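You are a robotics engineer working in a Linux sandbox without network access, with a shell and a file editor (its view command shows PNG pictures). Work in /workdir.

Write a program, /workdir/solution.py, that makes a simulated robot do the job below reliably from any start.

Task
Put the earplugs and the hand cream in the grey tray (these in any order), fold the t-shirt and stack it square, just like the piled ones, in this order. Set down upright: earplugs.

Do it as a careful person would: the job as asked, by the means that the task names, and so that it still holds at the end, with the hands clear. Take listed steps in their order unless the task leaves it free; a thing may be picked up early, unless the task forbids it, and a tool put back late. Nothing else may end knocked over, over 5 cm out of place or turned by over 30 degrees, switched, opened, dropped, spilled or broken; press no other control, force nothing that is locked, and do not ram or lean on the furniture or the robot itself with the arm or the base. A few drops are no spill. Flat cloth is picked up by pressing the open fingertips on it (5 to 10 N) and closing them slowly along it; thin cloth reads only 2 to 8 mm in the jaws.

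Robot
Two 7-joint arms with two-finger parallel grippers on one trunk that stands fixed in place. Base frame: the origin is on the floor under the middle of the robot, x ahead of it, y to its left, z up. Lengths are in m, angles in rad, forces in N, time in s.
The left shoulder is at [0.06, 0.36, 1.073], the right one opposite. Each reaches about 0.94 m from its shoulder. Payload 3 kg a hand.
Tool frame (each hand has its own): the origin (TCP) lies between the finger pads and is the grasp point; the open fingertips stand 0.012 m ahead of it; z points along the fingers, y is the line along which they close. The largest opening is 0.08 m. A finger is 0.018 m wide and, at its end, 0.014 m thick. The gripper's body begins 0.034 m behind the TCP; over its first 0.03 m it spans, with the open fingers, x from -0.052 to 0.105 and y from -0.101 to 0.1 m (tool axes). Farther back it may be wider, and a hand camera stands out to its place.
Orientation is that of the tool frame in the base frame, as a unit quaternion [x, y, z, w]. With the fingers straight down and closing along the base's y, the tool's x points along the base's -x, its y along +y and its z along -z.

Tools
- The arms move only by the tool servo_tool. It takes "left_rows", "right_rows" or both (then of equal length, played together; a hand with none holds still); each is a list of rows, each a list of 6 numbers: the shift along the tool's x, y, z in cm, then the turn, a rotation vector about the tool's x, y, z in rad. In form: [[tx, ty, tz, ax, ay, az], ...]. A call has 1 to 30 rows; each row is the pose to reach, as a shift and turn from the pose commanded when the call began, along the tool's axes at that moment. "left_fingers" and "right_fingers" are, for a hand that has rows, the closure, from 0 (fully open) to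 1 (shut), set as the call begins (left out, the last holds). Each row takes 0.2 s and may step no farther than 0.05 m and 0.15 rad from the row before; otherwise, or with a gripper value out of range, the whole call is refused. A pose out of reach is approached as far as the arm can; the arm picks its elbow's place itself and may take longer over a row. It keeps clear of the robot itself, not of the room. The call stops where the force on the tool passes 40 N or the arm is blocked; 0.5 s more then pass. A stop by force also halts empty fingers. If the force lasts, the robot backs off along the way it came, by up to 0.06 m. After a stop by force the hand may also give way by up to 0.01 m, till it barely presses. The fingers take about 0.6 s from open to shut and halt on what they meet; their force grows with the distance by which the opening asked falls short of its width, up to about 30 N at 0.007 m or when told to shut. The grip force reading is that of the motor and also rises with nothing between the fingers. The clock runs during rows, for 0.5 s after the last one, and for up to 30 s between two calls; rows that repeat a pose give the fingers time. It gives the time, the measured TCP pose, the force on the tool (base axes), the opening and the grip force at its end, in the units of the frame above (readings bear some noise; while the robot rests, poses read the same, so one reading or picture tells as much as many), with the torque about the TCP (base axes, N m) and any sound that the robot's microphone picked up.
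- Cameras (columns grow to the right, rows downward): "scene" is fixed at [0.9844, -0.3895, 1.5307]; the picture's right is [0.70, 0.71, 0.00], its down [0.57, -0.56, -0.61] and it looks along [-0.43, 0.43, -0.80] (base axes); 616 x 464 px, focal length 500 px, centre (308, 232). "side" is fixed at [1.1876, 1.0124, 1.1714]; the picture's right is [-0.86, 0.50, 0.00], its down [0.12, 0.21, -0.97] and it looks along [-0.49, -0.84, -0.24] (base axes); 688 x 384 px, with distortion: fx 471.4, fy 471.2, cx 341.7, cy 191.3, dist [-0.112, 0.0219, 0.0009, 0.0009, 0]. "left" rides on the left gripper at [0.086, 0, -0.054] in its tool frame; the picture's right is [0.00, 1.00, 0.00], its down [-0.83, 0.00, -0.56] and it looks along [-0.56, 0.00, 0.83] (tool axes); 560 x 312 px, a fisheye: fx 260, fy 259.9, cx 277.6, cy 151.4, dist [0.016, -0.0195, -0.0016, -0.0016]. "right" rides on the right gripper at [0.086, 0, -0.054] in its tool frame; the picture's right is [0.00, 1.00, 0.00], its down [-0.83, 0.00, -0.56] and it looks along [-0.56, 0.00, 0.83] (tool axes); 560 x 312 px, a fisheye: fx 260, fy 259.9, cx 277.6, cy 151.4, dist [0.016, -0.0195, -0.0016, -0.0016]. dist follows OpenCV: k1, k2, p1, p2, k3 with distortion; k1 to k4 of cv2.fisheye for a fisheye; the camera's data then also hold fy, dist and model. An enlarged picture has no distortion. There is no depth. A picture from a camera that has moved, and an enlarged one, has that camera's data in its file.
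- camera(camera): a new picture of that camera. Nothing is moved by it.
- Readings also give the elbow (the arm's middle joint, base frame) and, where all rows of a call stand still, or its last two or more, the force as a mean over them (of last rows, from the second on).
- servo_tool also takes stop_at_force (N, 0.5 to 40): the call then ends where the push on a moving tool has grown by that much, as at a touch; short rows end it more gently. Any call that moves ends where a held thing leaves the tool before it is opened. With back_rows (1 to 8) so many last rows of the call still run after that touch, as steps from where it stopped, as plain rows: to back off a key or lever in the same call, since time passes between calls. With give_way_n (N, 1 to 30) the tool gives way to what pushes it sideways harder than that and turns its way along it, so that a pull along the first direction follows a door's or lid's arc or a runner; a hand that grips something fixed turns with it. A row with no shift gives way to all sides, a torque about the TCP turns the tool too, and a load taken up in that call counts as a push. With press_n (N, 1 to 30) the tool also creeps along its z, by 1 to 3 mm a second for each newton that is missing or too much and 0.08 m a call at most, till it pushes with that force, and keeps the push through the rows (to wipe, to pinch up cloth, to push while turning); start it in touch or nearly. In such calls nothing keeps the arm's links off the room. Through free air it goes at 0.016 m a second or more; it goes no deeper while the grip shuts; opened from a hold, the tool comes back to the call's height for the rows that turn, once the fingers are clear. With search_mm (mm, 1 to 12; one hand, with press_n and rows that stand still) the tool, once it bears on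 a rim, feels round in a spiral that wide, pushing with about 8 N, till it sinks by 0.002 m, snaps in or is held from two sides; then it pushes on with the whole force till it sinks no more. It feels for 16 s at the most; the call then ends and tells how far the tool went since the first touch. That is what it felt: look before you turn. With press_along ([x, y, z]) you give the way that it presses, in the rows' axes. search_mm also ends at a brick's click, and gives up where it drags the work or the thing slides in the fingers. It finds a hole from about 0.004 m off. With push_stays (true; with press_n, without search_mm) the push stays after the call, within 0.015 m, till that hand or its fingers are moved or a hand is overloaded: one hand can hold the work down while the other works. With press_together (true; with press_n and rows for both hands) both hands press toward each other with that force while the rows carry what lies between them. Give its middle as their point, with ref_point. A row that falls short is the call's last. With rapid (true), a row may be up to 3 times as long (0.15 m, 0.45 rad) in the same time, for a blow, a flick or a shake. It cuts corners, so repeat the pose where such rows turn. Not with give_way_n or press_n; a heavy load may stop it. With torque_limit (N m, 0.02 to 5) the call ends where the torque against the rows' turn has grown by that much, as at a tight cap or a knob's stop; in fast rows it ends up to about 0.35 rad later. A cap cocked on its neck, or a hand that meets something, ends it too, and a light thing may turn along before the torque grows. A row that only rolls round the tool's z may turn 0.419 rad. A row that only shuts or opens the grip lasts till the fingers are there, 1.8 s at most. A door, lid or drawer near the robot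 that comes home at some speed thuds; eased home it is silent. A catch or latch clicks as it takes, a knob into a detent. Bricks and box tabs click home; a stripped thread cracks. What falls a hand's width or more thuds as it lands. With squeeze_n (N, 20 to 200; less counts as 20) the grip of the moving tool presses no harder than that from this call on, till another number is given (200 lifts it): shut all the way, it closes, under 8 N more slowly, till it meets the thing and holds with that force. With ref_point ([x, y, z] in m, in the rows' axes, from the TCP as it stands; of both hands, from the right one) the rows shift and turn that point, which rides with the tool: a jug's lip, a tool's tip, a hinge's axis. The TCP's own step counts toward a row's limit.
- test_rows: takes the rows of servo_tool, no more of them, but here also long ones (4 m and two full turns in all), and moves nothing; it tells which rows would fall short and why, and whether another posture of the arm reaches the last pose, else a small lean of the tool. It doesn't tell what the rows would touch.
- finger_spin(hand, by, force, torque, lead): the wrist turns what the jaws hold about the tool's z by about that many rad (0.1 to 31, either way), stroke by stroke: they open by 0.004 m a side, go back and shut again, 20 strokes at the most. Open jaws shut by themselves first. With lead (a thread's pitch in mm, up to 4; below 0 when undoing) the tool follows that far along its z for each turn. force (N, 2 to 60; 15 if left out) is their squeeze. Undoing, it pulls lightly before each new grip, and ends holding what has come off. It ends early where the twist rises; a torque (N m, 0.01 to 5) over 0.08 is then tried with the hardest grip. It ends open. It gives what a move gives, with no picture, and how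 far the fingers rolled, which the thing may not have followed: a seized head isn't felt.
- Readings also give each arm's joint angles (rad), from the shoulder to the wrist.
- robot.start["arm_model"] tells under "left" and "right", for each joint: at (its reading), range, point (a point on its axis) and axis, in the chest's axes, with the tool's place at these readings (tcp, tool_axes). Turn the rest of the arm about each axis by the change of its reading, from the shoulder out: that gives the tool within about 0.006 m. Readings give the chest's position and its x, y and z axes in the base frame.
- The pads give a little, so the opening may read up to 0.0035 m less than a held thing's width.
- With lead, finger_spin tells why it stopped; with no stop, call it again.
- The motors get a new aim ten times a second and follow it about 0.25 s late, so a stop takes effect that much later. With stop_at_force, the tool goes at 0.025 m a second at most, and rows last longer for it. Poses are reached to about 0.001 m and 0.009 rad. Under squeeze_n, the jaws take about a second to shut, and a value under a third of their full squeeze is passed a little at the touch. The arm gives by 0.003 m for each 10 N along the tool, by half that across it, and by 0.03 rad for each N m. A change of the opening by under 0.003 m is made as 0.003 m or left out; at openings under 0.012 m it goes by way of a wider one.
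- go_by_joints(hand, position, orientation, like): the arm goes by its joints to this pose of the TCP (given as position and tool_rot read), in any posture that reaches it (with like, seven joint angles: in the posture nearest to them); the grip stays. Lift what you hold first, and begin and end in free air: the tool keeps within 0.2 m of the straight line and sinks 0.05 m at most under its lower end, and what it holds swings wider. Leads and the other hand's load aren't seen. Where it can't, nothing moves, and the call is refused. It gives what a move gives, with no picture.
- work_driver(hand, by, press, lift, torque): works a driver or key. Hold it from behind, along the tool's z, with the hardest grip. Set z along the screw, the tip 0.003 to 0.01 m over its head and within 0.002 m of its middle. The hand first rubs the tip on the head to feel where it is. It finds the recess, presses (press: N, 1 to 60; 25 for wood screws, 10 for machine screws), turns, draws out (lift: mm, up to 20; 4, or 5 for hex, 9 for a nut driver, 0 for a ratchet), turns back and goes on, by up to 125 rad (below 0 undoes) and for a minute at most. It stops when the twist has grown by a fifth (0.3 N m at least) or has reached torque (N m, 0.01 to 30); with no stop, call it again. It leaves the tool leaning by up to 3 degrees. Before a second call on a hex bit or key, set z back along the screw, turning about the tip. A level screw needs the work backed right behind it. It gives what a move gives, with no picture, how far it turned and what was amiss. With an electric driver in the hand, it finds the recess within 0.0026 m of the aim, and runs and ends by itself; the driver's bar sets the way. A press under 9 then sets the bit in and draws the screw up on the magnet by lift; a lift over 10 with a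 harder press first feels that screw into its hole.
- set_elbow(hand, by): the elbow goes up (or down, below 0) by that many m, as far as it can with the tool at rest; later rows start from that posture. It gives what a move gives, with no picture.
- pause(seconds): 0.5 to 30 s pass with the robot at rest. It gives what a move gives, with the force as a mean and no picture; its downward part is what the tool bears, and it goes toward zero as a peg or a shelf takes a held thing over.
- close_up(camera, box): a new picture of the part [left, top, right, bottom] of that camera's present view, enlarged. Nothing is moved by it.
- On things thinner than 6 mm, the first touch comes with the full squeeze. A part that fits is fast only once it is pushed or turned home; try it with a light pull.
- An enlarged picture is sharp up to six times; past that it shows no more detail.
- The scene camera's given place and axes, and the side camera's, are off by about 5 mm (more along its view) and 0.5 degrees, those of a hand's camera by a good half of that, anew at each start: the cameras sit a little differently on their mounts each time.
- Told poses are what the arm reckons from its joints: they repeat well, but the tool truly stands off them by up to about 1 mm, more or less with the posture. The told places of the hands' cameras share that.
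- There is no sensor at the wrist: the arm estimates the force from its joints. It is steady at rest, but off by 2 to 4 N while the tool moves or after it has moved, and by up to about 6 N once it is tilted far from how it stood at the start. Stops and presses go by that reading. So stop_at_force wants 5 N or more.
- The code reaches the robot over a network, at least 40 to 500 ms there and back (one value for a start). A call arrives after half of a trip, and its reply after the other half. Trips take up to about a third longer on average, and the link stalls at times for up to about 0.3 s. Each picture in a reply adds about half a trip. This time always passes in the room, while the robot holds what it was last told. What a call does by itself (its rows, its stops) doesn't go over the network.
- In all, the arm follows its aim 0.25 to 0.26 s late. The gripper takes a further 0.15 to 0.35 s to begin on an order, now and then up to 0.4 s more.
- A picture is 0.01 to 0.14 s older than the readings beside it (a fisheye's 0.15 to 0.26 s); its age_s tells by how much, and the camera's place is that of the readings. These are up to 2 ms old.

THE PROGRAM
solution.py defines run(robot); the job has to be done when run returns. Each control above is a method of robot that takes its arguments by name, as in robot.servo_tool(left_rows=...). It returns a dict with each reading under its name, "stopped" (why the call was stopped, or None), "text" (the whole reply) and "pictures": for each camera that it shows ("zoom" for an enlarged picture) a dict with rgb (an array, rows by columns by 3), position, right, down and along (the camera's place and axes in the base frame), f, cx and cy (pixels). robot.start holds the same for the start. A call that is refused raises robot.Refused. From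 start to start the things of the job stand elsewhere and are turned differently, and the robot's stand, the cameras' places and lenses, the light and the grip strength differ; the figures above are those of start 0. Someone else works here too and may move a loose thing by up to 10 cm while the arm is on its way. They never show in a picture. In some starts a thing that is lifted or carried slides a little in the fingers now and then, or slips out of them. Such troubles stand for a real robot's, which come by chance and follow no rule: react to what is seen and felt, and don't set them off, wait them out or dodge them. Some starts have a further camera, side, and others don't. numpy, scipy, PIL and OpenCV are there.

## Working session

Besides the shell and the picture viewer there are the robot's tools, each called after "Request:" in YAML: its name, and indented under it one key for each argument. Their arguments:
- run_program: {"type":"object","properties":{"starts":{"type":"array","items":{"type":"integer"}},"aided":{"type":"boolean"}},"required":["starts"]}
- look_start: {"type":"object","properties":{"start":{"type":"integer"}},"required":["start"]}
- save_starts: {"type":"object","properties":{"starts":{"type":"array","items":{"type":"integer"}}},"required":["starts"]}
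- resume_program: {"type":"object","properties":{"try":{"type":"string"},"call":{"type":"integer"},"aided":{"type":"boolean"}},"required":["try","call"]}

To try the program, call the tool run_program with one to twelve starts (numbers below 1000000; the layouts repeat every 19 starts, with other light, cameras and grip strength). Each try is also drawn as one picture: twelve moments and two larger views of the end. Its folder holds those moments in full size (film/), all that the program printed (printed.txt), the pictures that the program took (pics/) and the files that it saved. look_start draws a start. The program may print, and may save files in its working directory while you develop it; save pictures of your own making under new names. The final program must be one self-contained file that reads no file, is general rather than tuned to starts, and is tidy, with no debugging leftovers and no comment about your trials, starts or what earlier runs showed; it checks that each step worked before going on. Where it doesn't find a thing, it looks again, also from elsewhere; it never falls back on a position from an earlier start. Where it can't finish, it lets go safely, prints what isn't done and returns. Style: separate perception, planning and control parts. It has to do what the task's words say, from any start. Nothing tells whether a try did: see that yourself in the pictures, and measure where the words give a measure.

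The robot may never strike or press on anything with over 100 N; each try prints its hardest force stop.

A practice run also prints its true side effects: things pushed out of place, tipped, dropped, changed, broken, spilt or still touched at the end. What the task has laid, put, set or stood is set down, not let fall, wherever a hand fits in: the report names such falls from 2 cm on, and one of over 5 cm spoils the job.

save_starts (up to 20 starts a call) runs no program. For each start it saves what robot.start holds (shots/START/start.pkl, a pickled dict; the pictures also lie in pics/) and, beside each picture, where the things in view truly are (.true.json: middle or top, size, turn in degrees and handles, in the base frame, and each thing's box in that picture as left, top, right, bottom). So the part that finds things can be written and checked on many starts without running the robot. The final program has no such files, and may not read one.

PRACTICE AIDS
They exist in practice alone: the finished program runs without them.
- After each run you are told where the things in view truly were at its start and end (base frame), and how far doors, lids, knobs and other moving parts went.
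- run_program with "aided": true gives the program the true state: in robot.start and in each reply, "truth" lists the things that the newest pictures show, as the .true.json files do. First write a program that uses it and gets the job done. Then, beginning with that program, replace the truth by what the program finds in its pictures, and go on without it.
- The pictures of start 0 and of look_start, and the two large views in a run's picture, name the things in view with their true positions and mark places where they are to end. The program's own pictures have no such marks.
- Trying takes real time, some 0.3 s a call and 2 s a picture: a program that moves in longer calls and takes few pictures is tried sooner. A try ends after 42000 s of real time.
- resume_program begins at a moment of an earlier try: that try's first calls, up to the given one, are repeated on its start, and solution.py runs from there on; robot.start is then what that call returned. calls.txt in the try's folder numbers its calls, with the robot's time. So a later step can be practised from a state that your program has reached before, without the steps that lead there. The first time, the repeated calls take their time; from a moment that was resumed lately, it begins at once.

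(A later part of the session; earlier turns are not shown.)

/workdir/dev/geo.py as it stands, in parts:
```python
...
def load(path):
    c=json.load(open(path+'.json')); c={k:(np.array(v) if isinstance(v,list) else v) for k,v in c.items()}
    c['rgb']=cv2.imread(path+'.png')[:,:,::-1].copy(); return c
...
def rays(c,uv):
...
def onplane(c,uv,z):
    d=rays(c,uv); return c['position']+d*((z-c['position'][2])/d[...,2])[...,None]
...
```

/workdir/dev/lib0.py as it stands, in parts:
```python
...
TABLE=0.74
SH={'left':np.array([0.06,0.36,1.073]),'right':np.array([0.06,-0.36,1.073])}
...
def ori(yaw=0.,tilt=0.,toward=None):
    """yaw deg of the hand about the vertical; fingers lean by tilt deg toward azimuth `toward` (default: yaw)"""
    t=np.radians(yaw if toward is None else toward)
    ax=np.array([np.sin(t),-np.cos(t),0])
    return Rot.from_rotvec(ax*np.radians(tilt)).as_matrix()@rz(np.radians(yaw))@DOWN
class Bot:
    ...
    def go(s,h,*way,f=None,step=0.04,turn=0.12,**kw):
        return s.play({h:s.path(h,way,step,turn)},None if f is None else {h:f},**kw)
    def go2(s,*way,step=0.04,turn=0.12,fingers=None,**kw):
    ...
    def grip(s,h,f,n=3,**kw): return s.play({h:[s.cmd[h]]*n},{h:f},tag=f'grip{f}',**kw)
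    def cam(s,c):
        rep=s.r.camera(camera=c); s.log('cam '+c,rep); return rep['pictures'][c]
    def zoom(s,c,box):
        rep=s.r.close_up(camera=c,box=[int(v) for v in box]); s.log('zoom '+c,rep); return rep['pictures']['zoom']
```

View /workdir/v/m.png

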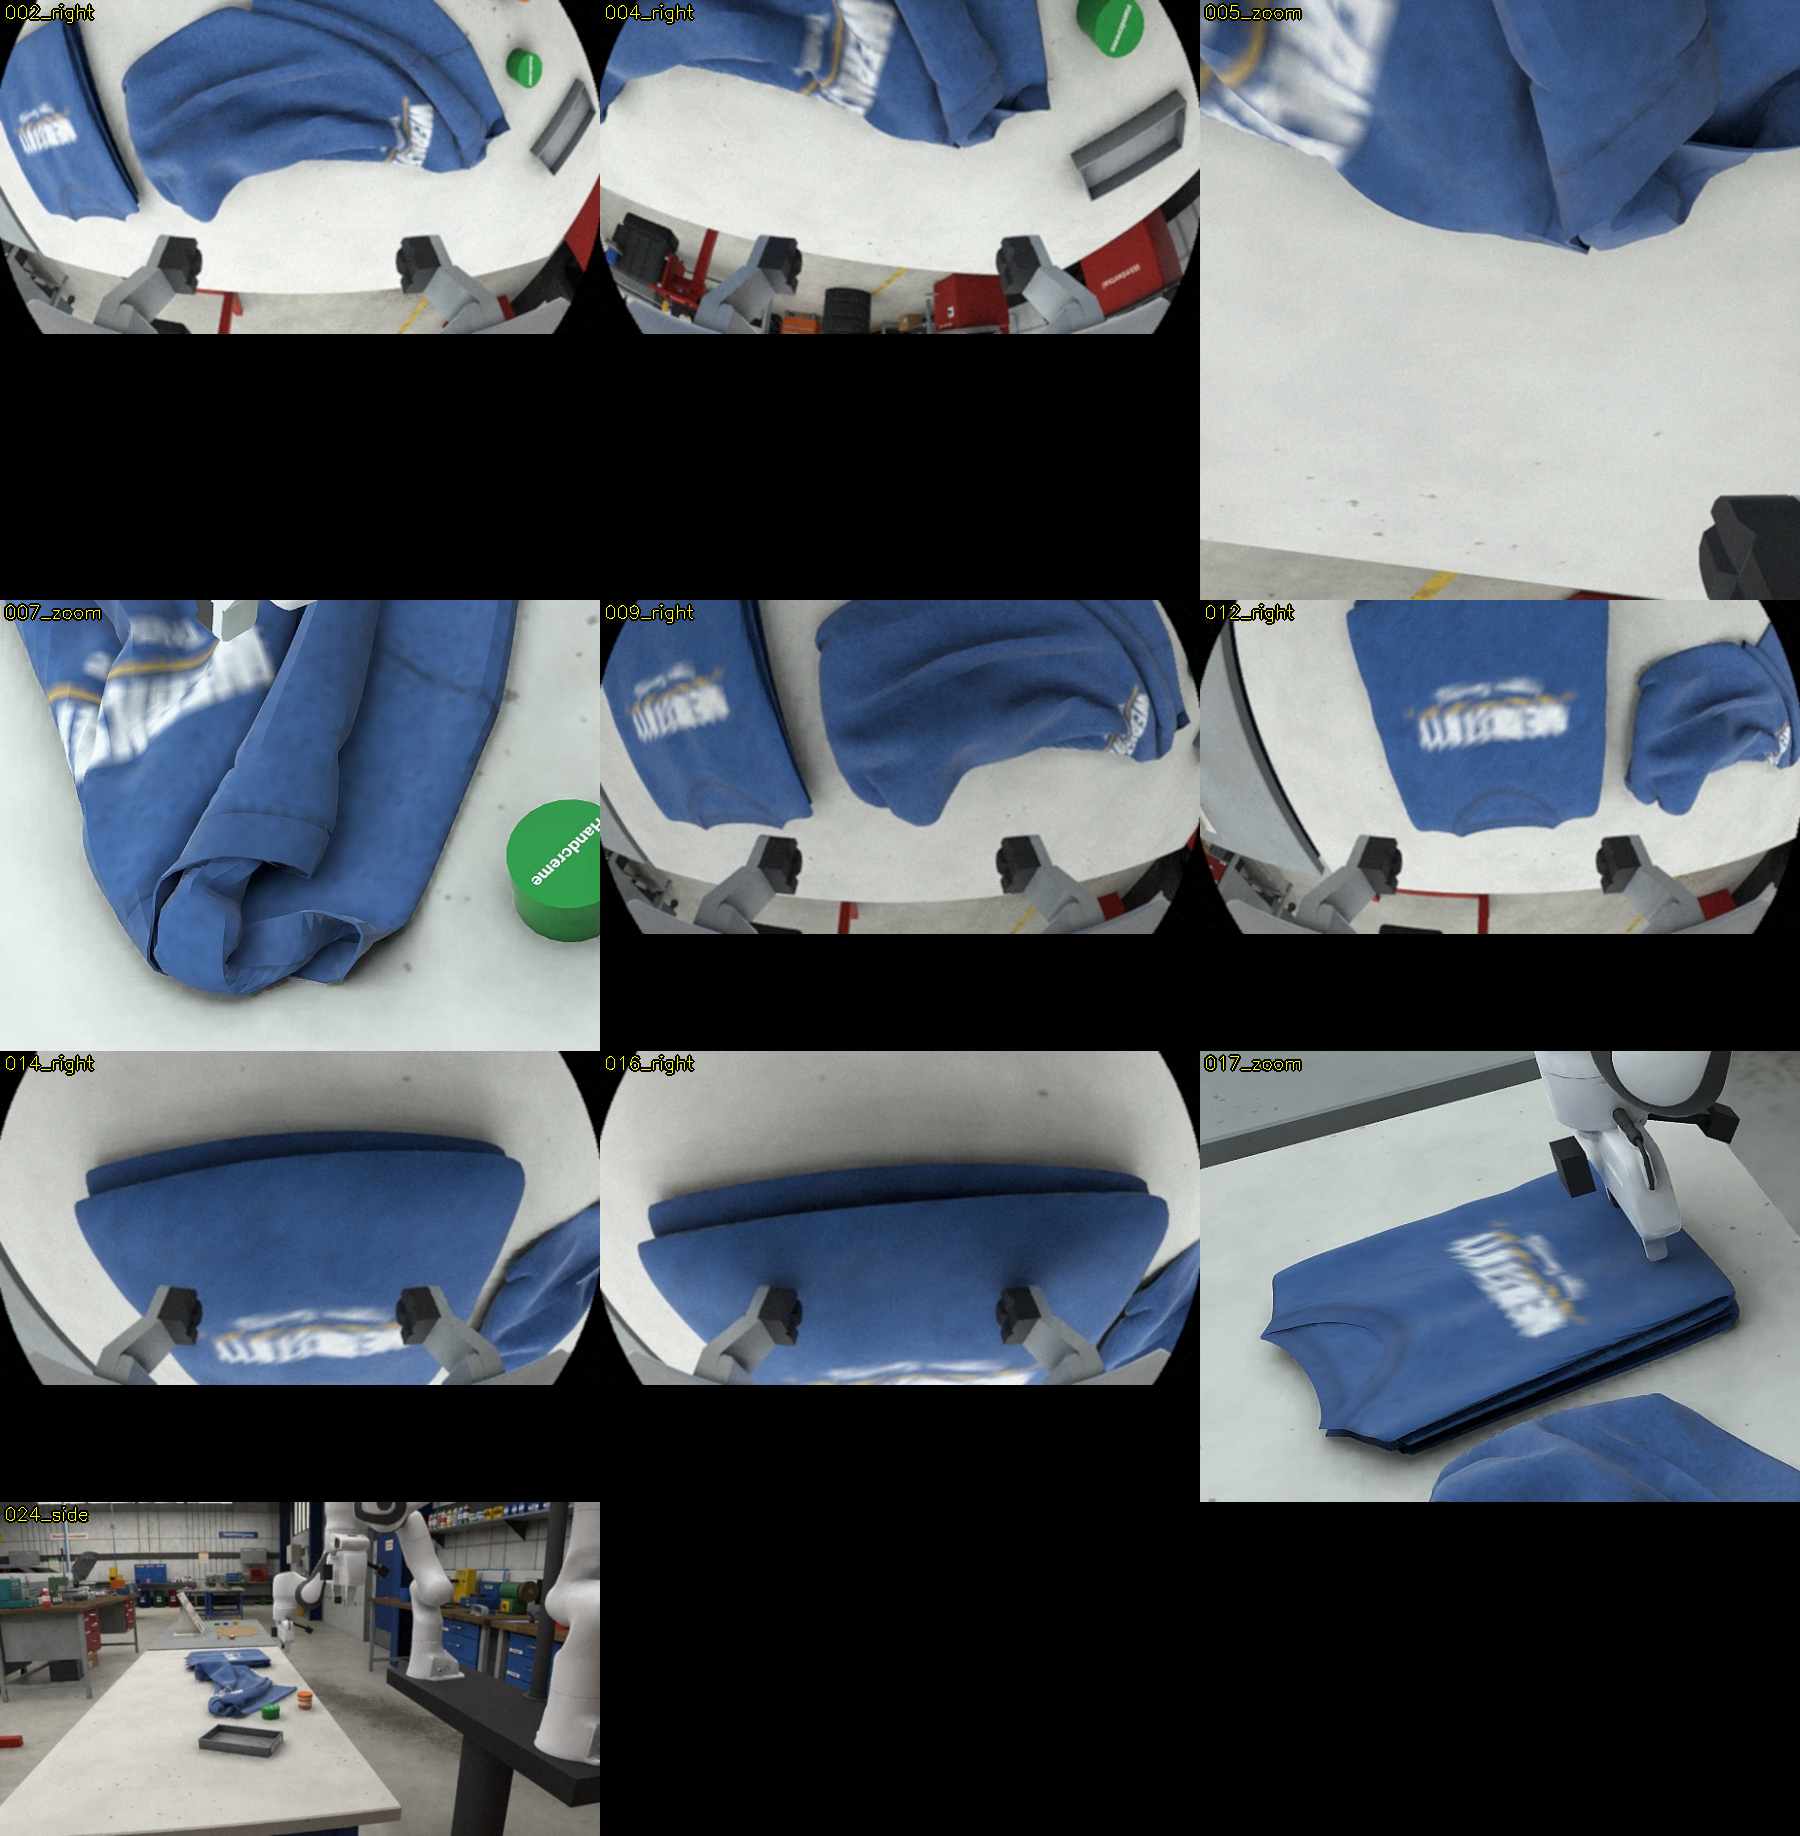

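```bash
cd /workdir; cat >> dev/lib0.py <<'E'
def thing(rep,name):
    return [t for t in rep['truth'] if t['name']==name and 'centre' in t][0]
def radial(h,p):
    d=np.array(p[:2])-SH[h][:2]; return np.degrees(np.arctan2(d[1],d[0]))
def pinch(b,h,p,R,opening=0.05,press=7,z0=0.80,tip=0.012):
    f=1-opening/0.08
    b.go(h,((p[0],p[1],z0),R),f=f)
    b.go(h,((p[0],p[1],TABLE),None),stop_at_force=6,step=0.01)
    R=b.cmd[h][1]
    along=[float(v) for v in R.T@np.array([0,0,-1.])]
    r=b.grip(h,f,n=3,press_n=press,press_along=along)
    r=b.grip(h,1,n=6,press_n=press,press_along=along,squeeze_n=200)
    return r
E
cat > dev/e2.py <<'E'
def jars(b):
    s=b.r.start
    tr=thing(s,'grey tray'); c=np.array(tr['centre']); a=tr['yaw']+90; ax=np.array([np.cos(np.radians(a)),np.sin(np.radians(a)),0])
    for name,off,yaw,zg in(('hand cream',0.03,a+90,0.762),('earplugs',-0.042,a,0.778)):
        p=np.array(thing(s,name)['centre']); R=ori(yaw)
        b.go('left',((p[0],p[1],0.86),R),((p[0],p[1],zg),R),f=0)
        b.grip('left',1,n=5,squeeze_n=20)
        q=c+ax*off
        b.go('left',((p[0],p[1],0.85),R),((q[0],q[1],0.85),R),((q[0],q[1],zg+0.012),R))
        b.go('left',((q[0],q[1],zg),R),stop_at_force=5,step=0.005)
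        b.grip('left',1-(b.last['left_opening']+0.01)/0.08)
        b.go('left',((q[0],q[1],0.88),R))
def run(robot):
    b=Bot(robot)
    jars(b)
    b.cam('scene')
    A=np.array([0.612,-0.226]); B=np.array([0.697,-0.305])
    pinch(b,'left',A,ori(-45,12))
    b.cam('left')
    b.go('left',((0.6,-0.1,0.82),ori(-45,0)),step=0.03)
    b.cam('left'); b.cam('scene')
    b.go('left',((0.58,0.05,0.82),ori(-45,0)),step=0.03)
    b.cam('scene')
E
cat dev/lib0.py dev/e2.py > solution.py
```

```text
(no output)
```

Request:
run_program:
  starts: [3]
  aided: true

```text
start 3: the program ran to its end; ended at 44 s after 23 calls; force stops 0; side effects: work tee is still touched; picture: runs/004_start3/film.png
truly, at the start (base frame, m): earplugs middle [0.603, -0.047, 0.763], turned -114.0 degrees; grey tray top [0.799, 0.187, 0.744], turned -117.0 degrees; hand cream middle [0.71, 0.01, 0.755], turned 18.0 degrees; work t-shirt middle [0.79, -0.291, 0.757], its own corners (two of the hem, then the upper outer ends) [[0.758, -0.438, 0.742], [0.78, -0.432, 0.741], [0.596, -0.231, 0.741], [0.687, -0.324, 0.746]], the middle of its top edge [0.854, -0.038, 0.746], 32% lying open; grey tray middle [0.799, 0.187, 0.752], turned -117.0 degrees
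truly, at the end (base frame, m): earplugs middle [0.761, 0.206, 0.767], turned -114.0 degrees; grey tray top [0.799, 0.187, 0.744], turned -117.0 degrees; hand cream middle [0.826, 0.174, 0.759], turned 18.0 degrees; work t-shirt middle [0.707, -0.149, 0.758], its own corners (two of the hem, then the upper outer ends) [[0.686, -0.33, 0.742], [0.7, -0.333, 0.742], [0.573, 0.054, 0.803], [0.562, -0.075, 0.743]], the middle of its top edge [0.856, 0.026, 0.746], 34% lying open; grey tray middle [0.799, 0.187, 0.752], turned -117.0 degrees
78, -0.432, 0.741], [0.608, -0.222, 0.741], [0.683, -0.33, 0.745]], 'lies_open': 0.32, 'neck': [0.828, -0.034, 0.746]}
[18] cam left t=None wall=46567
      {'centre': [0.783, -0.293, 0.757], 'corners': [[0.93, -0.49, 0.742], [0.838, -0.014, 0.749], [0.602, -0.212, 0.74], [0.743, -0.524, 0.749]], 'top_z': 0.814, 'own_corners': [[0.758, -0.439, 0.742], [0.78, -0.432, 0.741], [0.608, -0.222, 0.741], [0.683, -0.33, 0.745]], 'lies_open': 0.32, 'neck': [0.828, -0.034, 0.746]}
[19] move t=41.8 wall=46586 | l [0.5989, -0.1009, 0.8163] F[0.9, -0.8, 0.1] o0.0032 g35.1 | r [0.6047, -0.3355, 1.0672] F[1.6, -0.1, 0.6] o0.08 g0.1
      {'centre': [0.752, -0.248, 0.759], 'corners': [[0.906, -0.489, 0.742], [0.861, 0.003, 0.752], [0.591, -0.093, 0.803], [0.711, -0.481, 0.75]], 'top_z': 0.815, 'own_corners': [[0.741, -0.413, 0.742], [0.758, -0.412, 0.741], [0.593, -0.096, 0.803], [0.615, -0.228, 0.744]], 'lies_open': 0.33, 'neck': [0.852, -0.023, 0.746]}
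[20] cam left t=None wall=46587
      {'centre': [0.752, -0.248, 0.759], 'corners': [[0.906, -0.489, 0.742], [0.861, 0.003, 0.752], [0.591, -0.093, 0.803], [0.711, -0.481, 0.75]], 'top_z': 0.815, 'own_corners': [[0.741, -0.413, 0.742], [0.758, -0.412, 0.741], [0.593, -0.096, 0.803], [0.615, -0.228, 0.744]], 'lies_open': 0.33, 'neck': [0.852, -0.023, 0.746]}
[21] cam scene t=None wall=46588
      {'centre': [0.752, -0.248, 0.759], 'corners': [[0.906, -0.489, 0.742], [0.861, 0.003, 0.752], [0.591, -0.093, 0.803], [0.711, -0.481, 0.75]], 'top_z': 0.815, 'own_corners': [[0.741, -0.413, 0.742], [0.758, -0.412, 0.741], [0.593, -0.096, 0.803], [0.615, -0.228, 0.744]], 'lies_open': 0.33, 'neck': [0.852, -0.023, 0.746]}
[22] move t=43.8 wall=46607 | l [0.5791, 0.0497, 0.8171] F[0.8, -0.4, -0.1] o0.0032 g35.1 | r [0.6047, -0.3351, 1.0672] F[1.1, -0.2, 0.5] o0.08 g0.0
      {'centre': [0.707, -0.149, 0.758], 'corners': [[0.872, -0.406, 0.743], [0.851, 0.084, 0.746], [0.571, 0.057, 0.803], [0.648, -0.39, 0.753]], 'top_z': 0.816, 'own_corners': [[0.686, -0.33, 0.742], [0.7, -0.333, 0.742], [0.573, 0.055, 0.803], [0.562, -0.075, 0.743]], 'lies_open': 0.34, 'neck': [0.856, 0.026, 0.746]}
[23] cam scene t=None wall=46607
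      {'centre': [0.707, -0.149, 0.758], 'corners': [[0.873, -0.406, 0.743], [0.851, 0.084, 0.746], [0.572, 0.057, 0.803], [0.648, -0.39, 0.753]], 'top_z': 0.816, 'own_corners': [[0.686, -0.33, 0.742], [0.7, -0.333, 0.742], [0.573, 0.054, 0.803], [0.562, -0.075, 0.743]], 'lies_open': 0.34, 'neck': [0.856, 0.026, 0.746]}
```

```bash
cd /workdir; cat > dev/p.sh <<'E'
#!/bin/bash
grep -v "'centre'" /workdir/runs/$1_*/printed.txt | cut -c1-${2:-230}
E
chmod +x dev/p.sh; dev/p.sh 004; dev/m.py 004 3
```

```text
[1] move t=3.2 wall=46498 | l [0.7099, 0.01, 0.7627] F[-1.3, -0.5, -1.2] o0.08 g0.1 | r [0.6045, -0.3355, 1.0673] F[1.6, -0.1, 0.2] o0.08 g0.1
[2] grip1 t=6.5 wall=46500 | l [0.7093, 0.0098, 0.7619] F[0.3, 0.9, -2.1] o0.0518 g17.6 | r [0.6047, -0.3356, 1.0672] F[1.8, -0.3, -0.2] o0.08 g0.0
[3] move t=9.4 wall=46502 | l [0.8249, 0.1733, 0.7739] F[0.0, 0.7, -1.4] o0.0518 g16.9 | r [0.6048, -0.3357, 1.0671] F[0.7, 0.2, -0.5] o0.08 g0.0
[4] move t=10.8 wall=46503 | l [0.8256, 0.1731, 0.7655] F[0.3, 0.0, 0.5] o0.0518 g17.9 | r [0.6047, -0.3356, 1.0671] F[0.5, 0.3, -0.3] o0.08 g0.2 STOP stopped in row 3 (left hand): the force on the tool changed by as much as was a
[5] grip0.22750000000000004 t=12.1 wall=46504 | l [0.8256, 0.1731, 0.7654] F[0.3, -0.1, 0.3] o0.0621 g0.1 | r [0.6047, -0.3357, 1.0671] F[0.6, 0.3, -0.3] o0.08 g0.1
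[6] move t=13.4 wall=46505 | l [0.8259, 0.1745, 0.8804] F[1.2, 1.2, 0.7] o0.0621 g0.0 | r [0.6045, -0.3356, 1.0672] F[0.7, 0.6, -0.1] o0.08 g0.0
[7] move t=17.4 wall=46506 | l [0.603, -0.0462, 0.78] F[0.2, 1.3, -0.3] o0.08 g0.0 | r [0.6045, -0.3356, 1.0672] F[1.0, 0.4, 0.4] o0.08 g0.1
[8] grip1 t=20.7 wall=46508 | l [0.6025, -0.0464, 0.7796] F[-1.1, 0.8, -0.1] o0.0448 g17.2 | r [0.6047, -0.3356, 1.0672] F[1.3, 0.4, 0.3] o0.08 g0.1
[9] move t=23.9 wall=46511 | l [0.7616, 0.207, 0.7903] F[0.4, -1.2, -1.5] o0.0448 g17.7 | r [0.6046, -0.3358, 1.0671] F[1.0, 0.3, -0.7] o0.08 g0.0
[10] move t=25.1 wall=46512 | l [0.7611, 0.2065, 0.7834] F[-0.1, -0.7, 1.4] o0.0448 g17.7 | r [0.6047, -0.3355, 1.0671] F[0.9, 0.3, -0.7] o0.08 g0.0 STOP stopped in row 3 (left hand): the force on the tool changed by as much as wa
[11] grip0.31499999999999995 t=26.6 wall=46513 | l [0.7611, 0.2065, 0.7833] F[-0.1, -0.7, 1.3] o0.055 g0.1 | r [0.6047, -0.3355, 1.0671] F[1.0, 0.4, -0.7] o0.08 g0.0
[12] move t=28.5 wall=46514 | l [0.7613, 0.2059, 0.8787] F[0.2, -1.1, -1.3] o0.055 g0.0 | r [0.6047, -0.3355, 1.0671] F[1.2, 0.5, -0.3] o0.08 g0.0
[13] cam scene t=None wall=46514
[14] move t=31.6 wall=46516 | l [0.6119, -0.2258, 0.7989] F[0.1, 0.9, 0.2] o0.0499 g0.1 | r [0.6047, -0.3354, 1.0672] F[1.0, 0.0, -0.1] o0.08 g0.0
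[15] move t=34.3 wall=46525 | l [0.6115, -0.2258, 0.7559] F[0.5, 0.9, 0.7] o0.0499 g0.4 | r [0.6047, -0.3354, 1.0672] F[1.4, 0.0, 0.6] o0.08 g0.1 STOP stopped in row 7 (left hand): the force on the tool changed by as much as was a
[16] grip0.375 t=35.5 wall=46533 | l [0.6117, -0.2259, 0.7555] F[-0.3, 1.3, 5.7] o0.0499 g0.1 | r [0.6046, -0.3353, 1.0673] F[1.5, -0.1, 0.7] o0.08 g0.1
[17] grip1 t=39.4 wall=46566 | l [0.6123, -0.2253, 0.7558] F[0.7, 0.2, 6.8] o0.0032 g35.2 | r [0.6046, -0.3353, 1.0673] F[1.4, 0.0, 0.8] o0.08 g0.2
[18] cam left t=None wall=46567
[19] move t=41.8 wall=46586 | l [0.5989, -0.1009, 0.8163] F[0.9, -0.8, 0.1] o0.0032 g35.1 | r [0.6047, -0.3355, 1.0672] F[1.6, -0.1, 0.6] o0.08 g0.1
[20] cam left t=None wall=46587
[21] cam scene t=None wall=46588
[22] move t=43.8 wall=46607 | l [0.5791, 0.0497, 0.8171] F[0.8, -0.4, -0.1] o0.0032 g35.1 | r [0.6047, -0.3351, 1.0672] F[1.1, -0.2, 0.5] o0.08 g0.0
[23] cam scene t=None wall=46607
5
```

View /workdir/v/m.png

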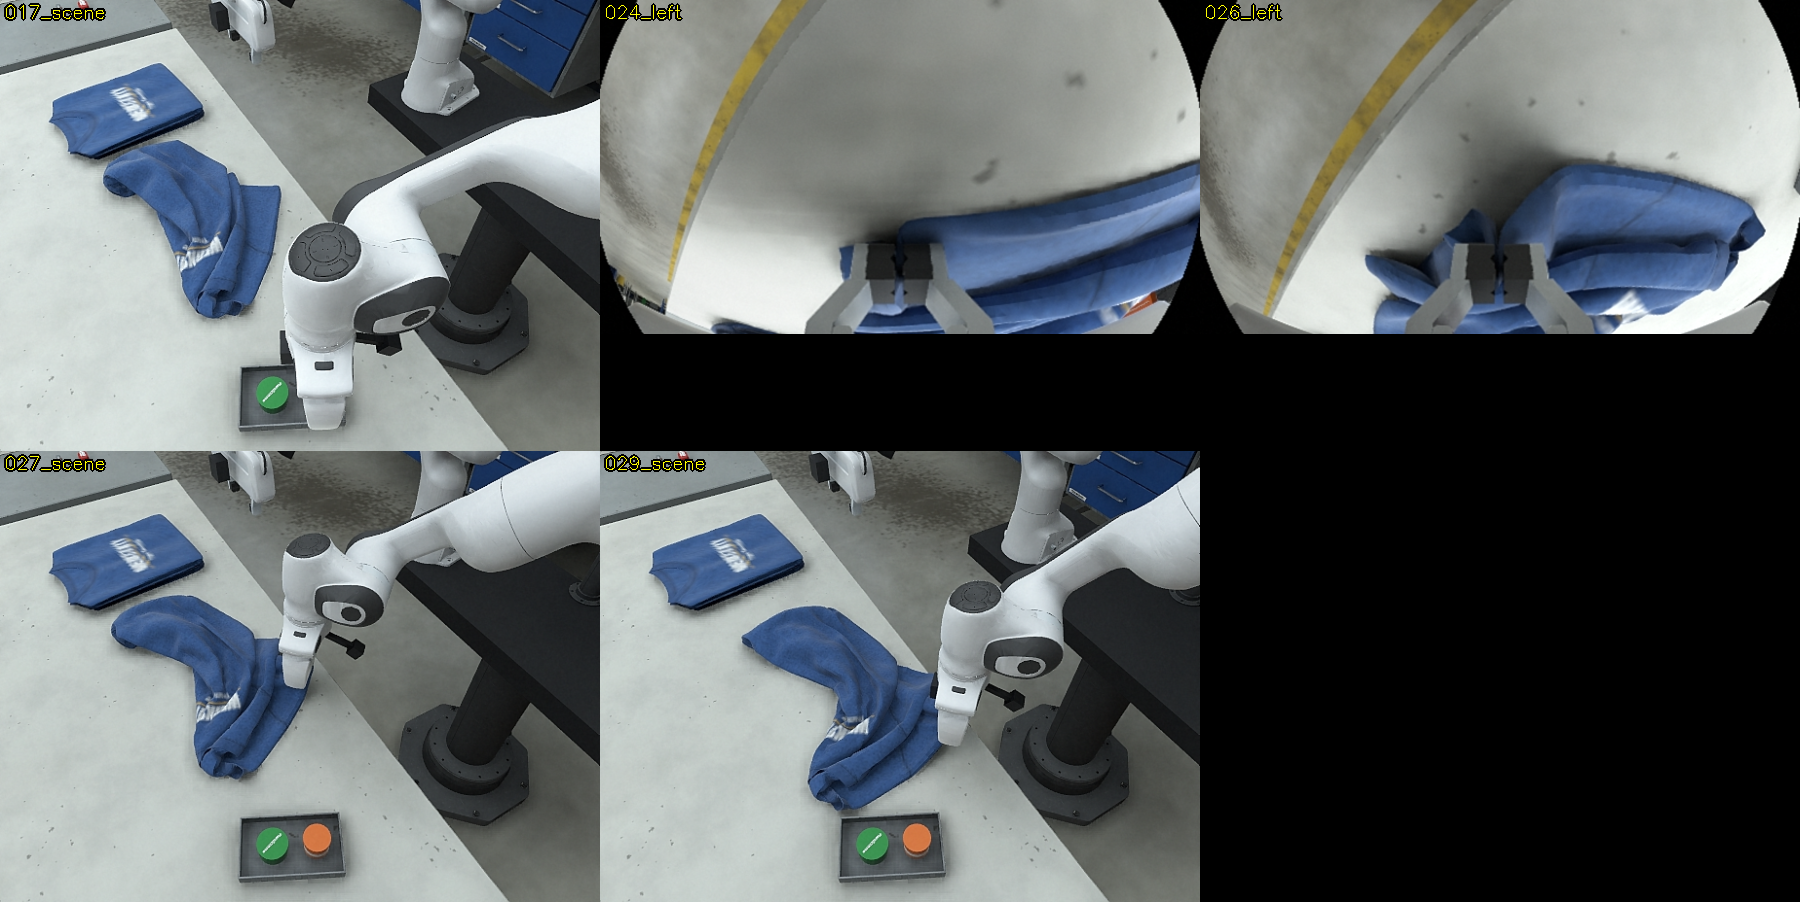

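```bash
cd /workdir; cat >> dev/lib0.py <<'E'
def project(c,P):
    P=np.asarray(P,float); d=P-c['position']
    x=d@c['right']; y=d@c['down']; z=d@c['along']
    fy=c.get('fy',c['f']); m=c.get('model')
    if m=='fisheye':
        r=np.hypot(x,y)+1e-12; t=np.arctan2(r,z); k=c['dist']
        td=t*(1+k[0]*t**2+k[1]*t**4+k[2]*t**6+k[3]*t**8); u,v=x/r*td,y/r*td
    else: u,v=x/z,y/z
    return np.stack([c['cx']+c['f']*u,c['cy']+fy*v],-1)
def zoomat(b,cam,pic,P,half):
    u,v=project(pic,P); h,w=pic['rgb'].shape[:2]
    u=np.clip(u,half,w-half); v=np.clip(v,half,h-half)
    return b.zoom(cam,[u-half,v-half,u+half,v+half])
E
cat > dev/e3.py <<'E'
def run(robot):
    b=Bot(robot)
    b.go('left',((0.6,0.25,1.05),ori(0,0)))
    for p,R in (((0.55,-0.33,0.90),ori(0,0)),((0.66,-0.33,0.93),ori(0,-25)),((0.68,-0.45,0.87),ori(70,0))):
        b.go('right',(p,R))
        pic=b.cam('right'); zoomat(b,'right',pic,(0.67,-0.31,0.745),70)
    b.go('right',((0.6,-0.4,1.05),ori(0,0)))
    pic=b.cam('scene'); zoomat(b,'scene',pic,(0.67,-0.29,0.745),55)
    for h,P in (('right',(0.85,-0.6,0.755)),('right',(0.80,-0.82,0.795)),('right',(0.92,-0.65,1.14))):
      for t in (20,40,60,80):
        p,R=b.cmd[h]; Q=ori(radial(h,P),t)
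        r=robot.test_rows(**{h+'_rows':[[float(v) for v in np.r_[100*R.T@(np.array(P)-p),Rot.from_matrix(R.T@Q).as_rotvec()]]]})
        print(P,t,r['text'],r.keys())
E
cat dev/lib0.py dev/e3.py > solution.py
```

```text
(no output)
```

Request:
resume_program:
  try: "004_start3"
  call: 13
  aided: true

```text
start 3: the program ran to its end; ended at 41 s after 25 calls; force stops 0; side effects: none; picture: runs/005_start3/film.png
truly, at the start (base frame, m): earplugs middle [0.603, -0.047, 0.763], turned -114.0 degrees; grey tray top [0.799, 0.187, 0.744], turned -117.0 degrees; hand cream middle [0.71, 0.01, 0.755], turned 18.0 degrees; work t-shirt middle [0.79, -0.291, 0.757], its own corners (two of the hem, then the upper outer ends) [[0.758, -0.438, 0.742], [0.78, -0.432, 0.741], [0.596, -0.231, 0.741], [0.687, -0.324, 0.746]], the middle of its top edge [0.854, -0.038, 0.746], 32% lying open; grey tray middle [0.799, 0.187, 0.752], turned -117.0 degrees
truly, at the end (base frame, m): earplugs middle [0.761, 0.206, 0.767], turned -114.0 degrees; grey tray top [0.799, 0.187, 0.744], turned -117.0 degrees; hand cream middle [0.826, 0.174, 0.759], turned 18.0 degrees; work t-shirt middle [0.79, -0.291, 0.757], its own corners (two of the hem, then the upper outer ends) [[0.758, -0.438, 0.742], [0.78, -0.432, 0.741], [0.596, -0.231, 0.741], [0.687, -0.324, 0.746]], the middle of its top edge [0.854, -0.038, 0.746], 32% lying open; grey tray middle [0.799, 0.187, 0.752], turned -117.0 degrees
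l=46926
      {'centre': [0.79, -0.291, 0.757], 'corners': [[0.93, -0.49, 0.742], [0.865, -0.019, 0.749], [0.688, -0.095, 0.741], [0.742, -0.522, 0.749]], 'top_z': 0.814, 'own_corners': [[0.758, -0.438, 0.742], [0.78, -0.432, 0.741], [0.596, -0.231, 0.741], [0.687, -0.324, 0.746]], 'lies_open': 0.32, 'neck': [0.854, -0.038, 0.746]}
(0.85, -0.6, 0.755) 20 every row is in reach dict_keys(['stopped', 'text', 'every row is in reach', 'truth', 'pictures'])
(0.85, -0.6, 0.755) 40 every row is in reach dict_keys(['stopped', 'text', 'every row is in reach', 'truth', 'pictures'])
(0.85, -0.6, 0.755) 60 every row is in reach dict_keys(['stopped', 'text', 'every row is in reach', 'truth', 'pictures'])
(0.85, -0.6, 0.755) 80 right hand would fall short: row 1 (row 1: joint 2, 5 at its end (1 is at the shoulder); short by 0.087 m and 0.297 rad; another posture of the arm reaches the last pose) dict_keys(['stopped', 'text', 'right hand would fall short', 'truth', 'pictures'])
(0.8, -0.82, 0.795) 20 right hand would fall short: row 1 (row 1: the arm is stretched; short by 0.01 m and 0.017 rad; no clear posture reaches the last pose from here) dict_keys(['stopped', 'text', 'right hand would fall short', 'truth', 'pictures'])
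(0.8, -0.82, 0.795) 40 every row is in reach dict_keys(['stopped', 'text', 'every row is in reach', 'truth', 'pictures'])
(0.8, -0.82, 0.795) 60 every row is in reach dict_keys(['stopped', 'text', 'every row is in reach', 'truth', 'pictures'])
(0.8, -0.82, 0.795) 80 right hand would fall short: row 1 (row 1: joint 2, 5 at its end (1 is at the shoulder); short by 0.084 m and 0.262 rad; another posture of the arm reaches the last pose) dict_keys(['stopped', 'text', 'right hand would fall short', 'truth', 'pictures'])
(0.92, -0.65, 1.14) 20 right hand would fall short: row 1 (row 1: the arm is stretched; short by 0.091 m and 0.105 rad; no clear posture reaches the last pose from here) dict_keys(['stopped', 'text', 'right hand would fall short', 'truth', 'pictures'])
(0.92, -0.65, 1.14) 40 right hand would fall short: row 1 (row 1: the arm is stretched; short by 0.011 m and 0.017 rad; no clear posture reaches the last pose from here) dict_keys(['stopped', 'text', 'right hand would fall short', 'truth', 'pictures'])
(0.92, -0.65, 1.14) 60 every row is in reach dict_keys(['stopped', 'text', 'every row is in reach', 'truth', 'pictures'])
(0.92, -0.65, 1.14) 80 every row is in reach dict_keys(['stopped', 'text', 'every row is in reach', 'truth', 'pictures'])
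```

```bash
cd /workdir; dev/p.sh 005 150 | head -20; dev/m.py 005 4
```

```text
[1] move t=31.1 wall=46918 | l [0.6014, 0.2493, 1.0513] F[-0.9, -0.8, -1.6] o0.055 g0.2 | r [0.6046, -0.3356, 1.0671] F[1.6, -0.4, -0.6] o0.08 g0.1
[2] move t=32.7 wall=46919 | l [0.6012, 0.2494, 1.0514] F[-0.8, -0.8, -1.8] o0.055 g0.1 | r [0.5491, -0.3297, 0.8996] F[0.1, 0.0, 0.8] o0.08 g0.1
[3] cam right t=None wall=46919
[4] zoom right t=None wall=46920
[5] move t=34.2 wall=46921 | l [0.6012, 0.2494, 1.0517] F[-0.2, 0.0, -1.2] o0.055 g0.1 | r [0.6596, -0.3298, 0.9309] F[1.4, -0.5, -0.7] o0.08 g0.1
[6] cam right t=None wall=46921
[7] zoom right t=None wall=46922
[8] move t=37.1 wall=46923 | l [0.6014, 0.2495, 1.0512] F[-0.7, -1.1, 1.1] o0.055 g0.0 | r [0.6804, -0.4498, 0.8705] F[0.8, 0.0, 0.6] o0.08 g0.0
[9] cam right t=None wall=46923
[10] zoom right t=None wall=46924
[11] move t=40.0 wall=46925 | l [0.6015, 0.2493, 1.0512] F[0.0, 0.4, -0.6] o0.055 g0.1 | r [0.6002, -0.4004, 1.0499] F[1.8, -0.7, -0.4] o0.08 g0.2
[12] cam scene t=None wall=46925
[13] zoom scene t=None wall=46926
(0.85, -0.6, 0.755) 20 every row is in reach dict_keys(['stopped', 'text', 'every row is in reach', 'truth', 'pictures'])
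(0.85, -0.6, 0.755) 40 every row is in reach dict_keys(['stopped', 'text', 'every row is in reach', 'truth', 'pictures'])
(0.85, -0.6, 0.755) 60 every row is in reach dict_keys(['stopped', 'text', 'every row is in reach', 'truth', 'pictures'])
(0.85, -0.6, 0.755) 80 right hand would fall short: row 1 (row 1: joint 2, 5 at its end (1 is at the shoulder); short by 0.087 m and 0.297 rad; anothe
(0.8, -0.82, 0.795) 20 right hand would fall short: row 1 (row 1: the arm is stretched; short by 0.01 m and 0.017 rad; no clear posture reaches the la
(0.8, -0.82, 0.795) 40 every row is in reach dict_keys(['stopped', 'text', 'every row is in reach', 'truth', 'pictures'])
(0.8, -0.82, 0.795) 60 every row is in reach dict_keys(['stopped', 'text', 'every row is in reach', 'truth', 'pictures'])
9
```

View /workdir/v/m.png

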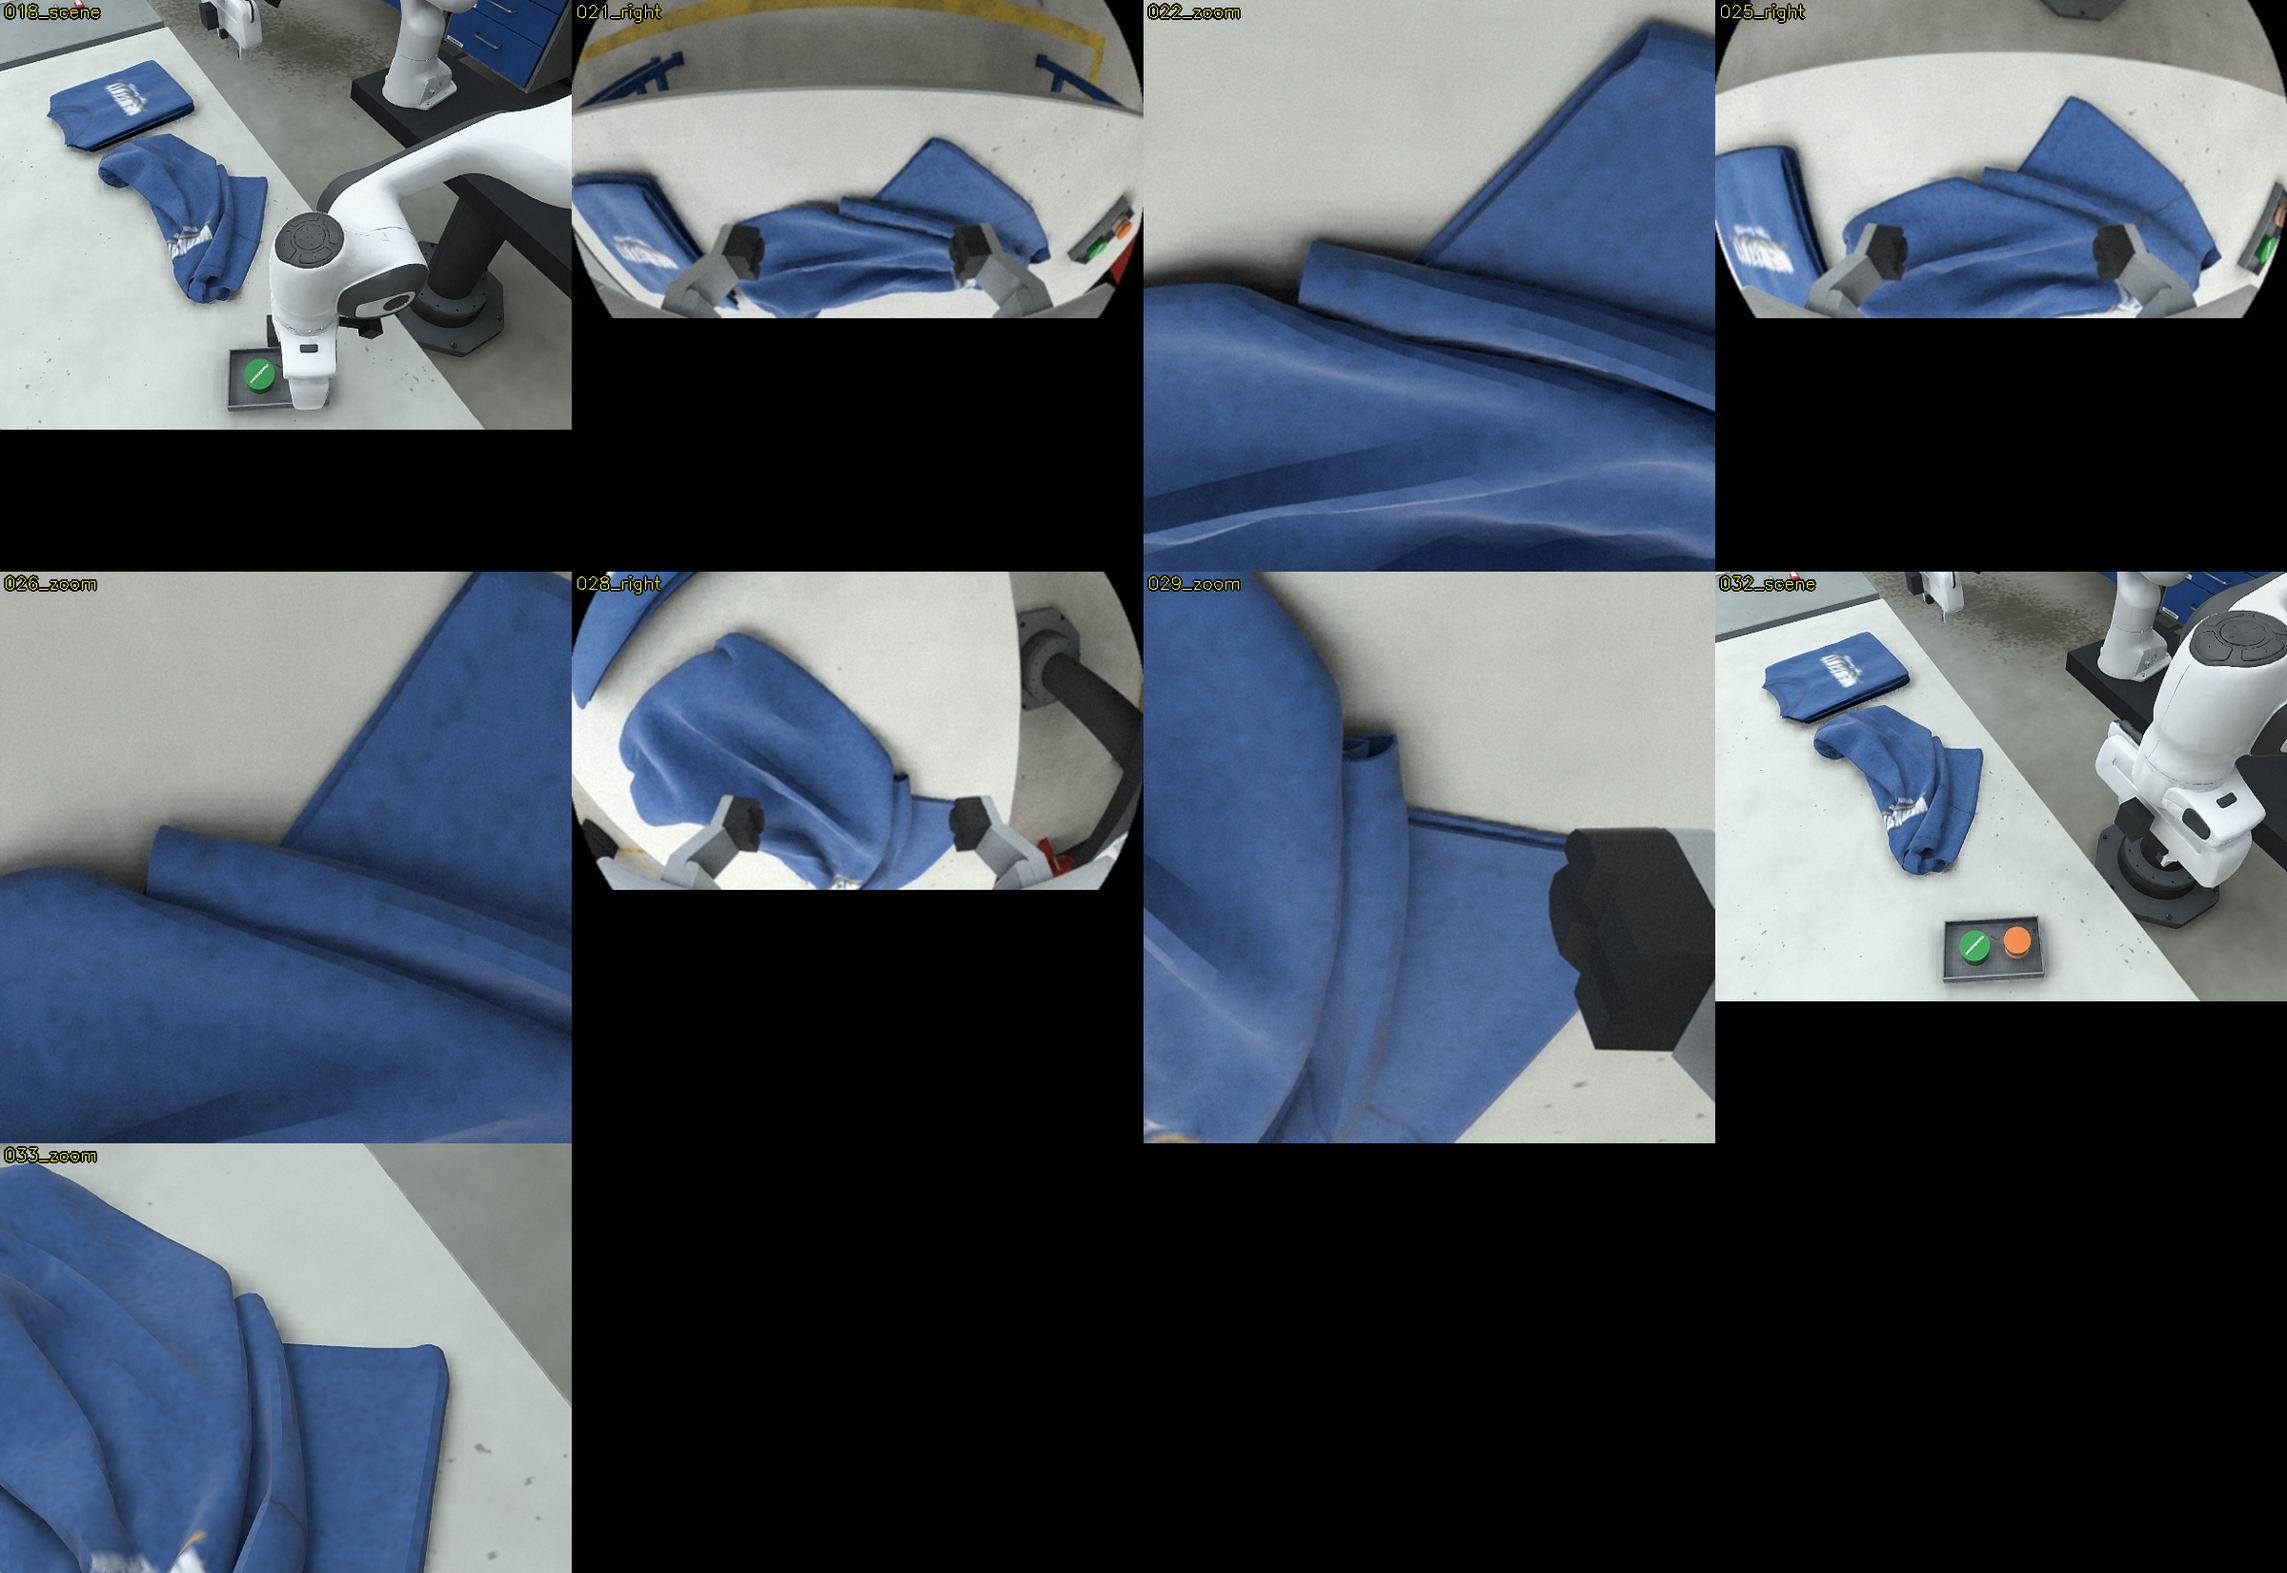

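```bash
cd /workdir/dev; cat >> geo.py <<'E'
import glob
def pic(run,n): return load(glob.glob(f'/workdir/runs/{run}_*/pics/{n}*.png')[0][:-4])
def tri(obs):
    A=np.zeros((3,3)); b=np.zeros(3)
    for c,uv in obs:
        d=rays(c,uv); M=np.eye(3)-np.outer(d,d); A+=M; b+=M@c['position']
    return np.linalg.solve(A,b)
E
python3 - <<'E'
from geo import *
a,b,c=pic('005','022'),pic('005','026'),pic('005','029')
print(tri([(a,(164,237)),(b,(157,249)),(c,(249,159))]))
print(tri([(a,(152,296)),(b,(145,313)),(c,(196,184))]))
print(onplane(a,(497,22),0.742))
E
cd ..; cat > dev/e4.py <<'E'
def fastpinch(b,h,p,R,opening=0.05,press=7,z0=0.775):
    f=1-opening/0.08
    b.go(h,((p[0],p[1],z0+0.05),R),((p[0],p[1],z0),R),f=f,step=0.048)
    along=[float(v) for v in R.T@np.array([0,0,-1.])]
    r=b.grip(h,f,n=6,press_n=press,press_along=along)
    r=b.grip(h,1,n=3,press_n=press,press_along=along,squeeze_n=200)
    return r
def run(robot):
    b=Bot(robot)
    b.go('left',((0.55,0.1,0.95),ori(-45,12)))
    fastpinch(b,'right',(0.672,-0.328),ori(-12,15,toward=60),opening=0.04)
    b.cam('right')
    b.go('right',((0.68,-0.36,0.85),ori(-12,30,toward=80)))
    b.cam('right'); b.cam('scene')
    A=np.array(thing(b.last if b.last.get('truth') else robot.camera(camera='scene'),'work t-shirt')['own_corners'][2][:2])+[0.016,0.005]
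    fastpinch(b,'left',A,ori(-45,25,toward=-70),opening=0.045)
    b.cam('scene')
    b.go2((((0.62,-0.1,1.0),ori(-20,20,toward=-80)),((0.65,-0.42,1.0),ori(0,20,toward=80))),
          (((0.55,0.1,1.25),ori(0,30,toward=-50)),((0.55,-0.5,1.25),ori(0,30,toward=50))),
          (((0.48,0.15,1.25),None),((0.48,-0.6,1.25),None)),step=0.048)
    b.cam('scene'); b.cam('side'); b.cam('left'); b.cam('right')
E
cat dev/lib0.py dev/e4.py > solution.py
```

```text
[ 0.66223807 -0.34374072  0.74298417]
[ 0.67862217 -0.34726501  0.75118911]
[ 0.58732123 -0.25514698  0.742     ]
```

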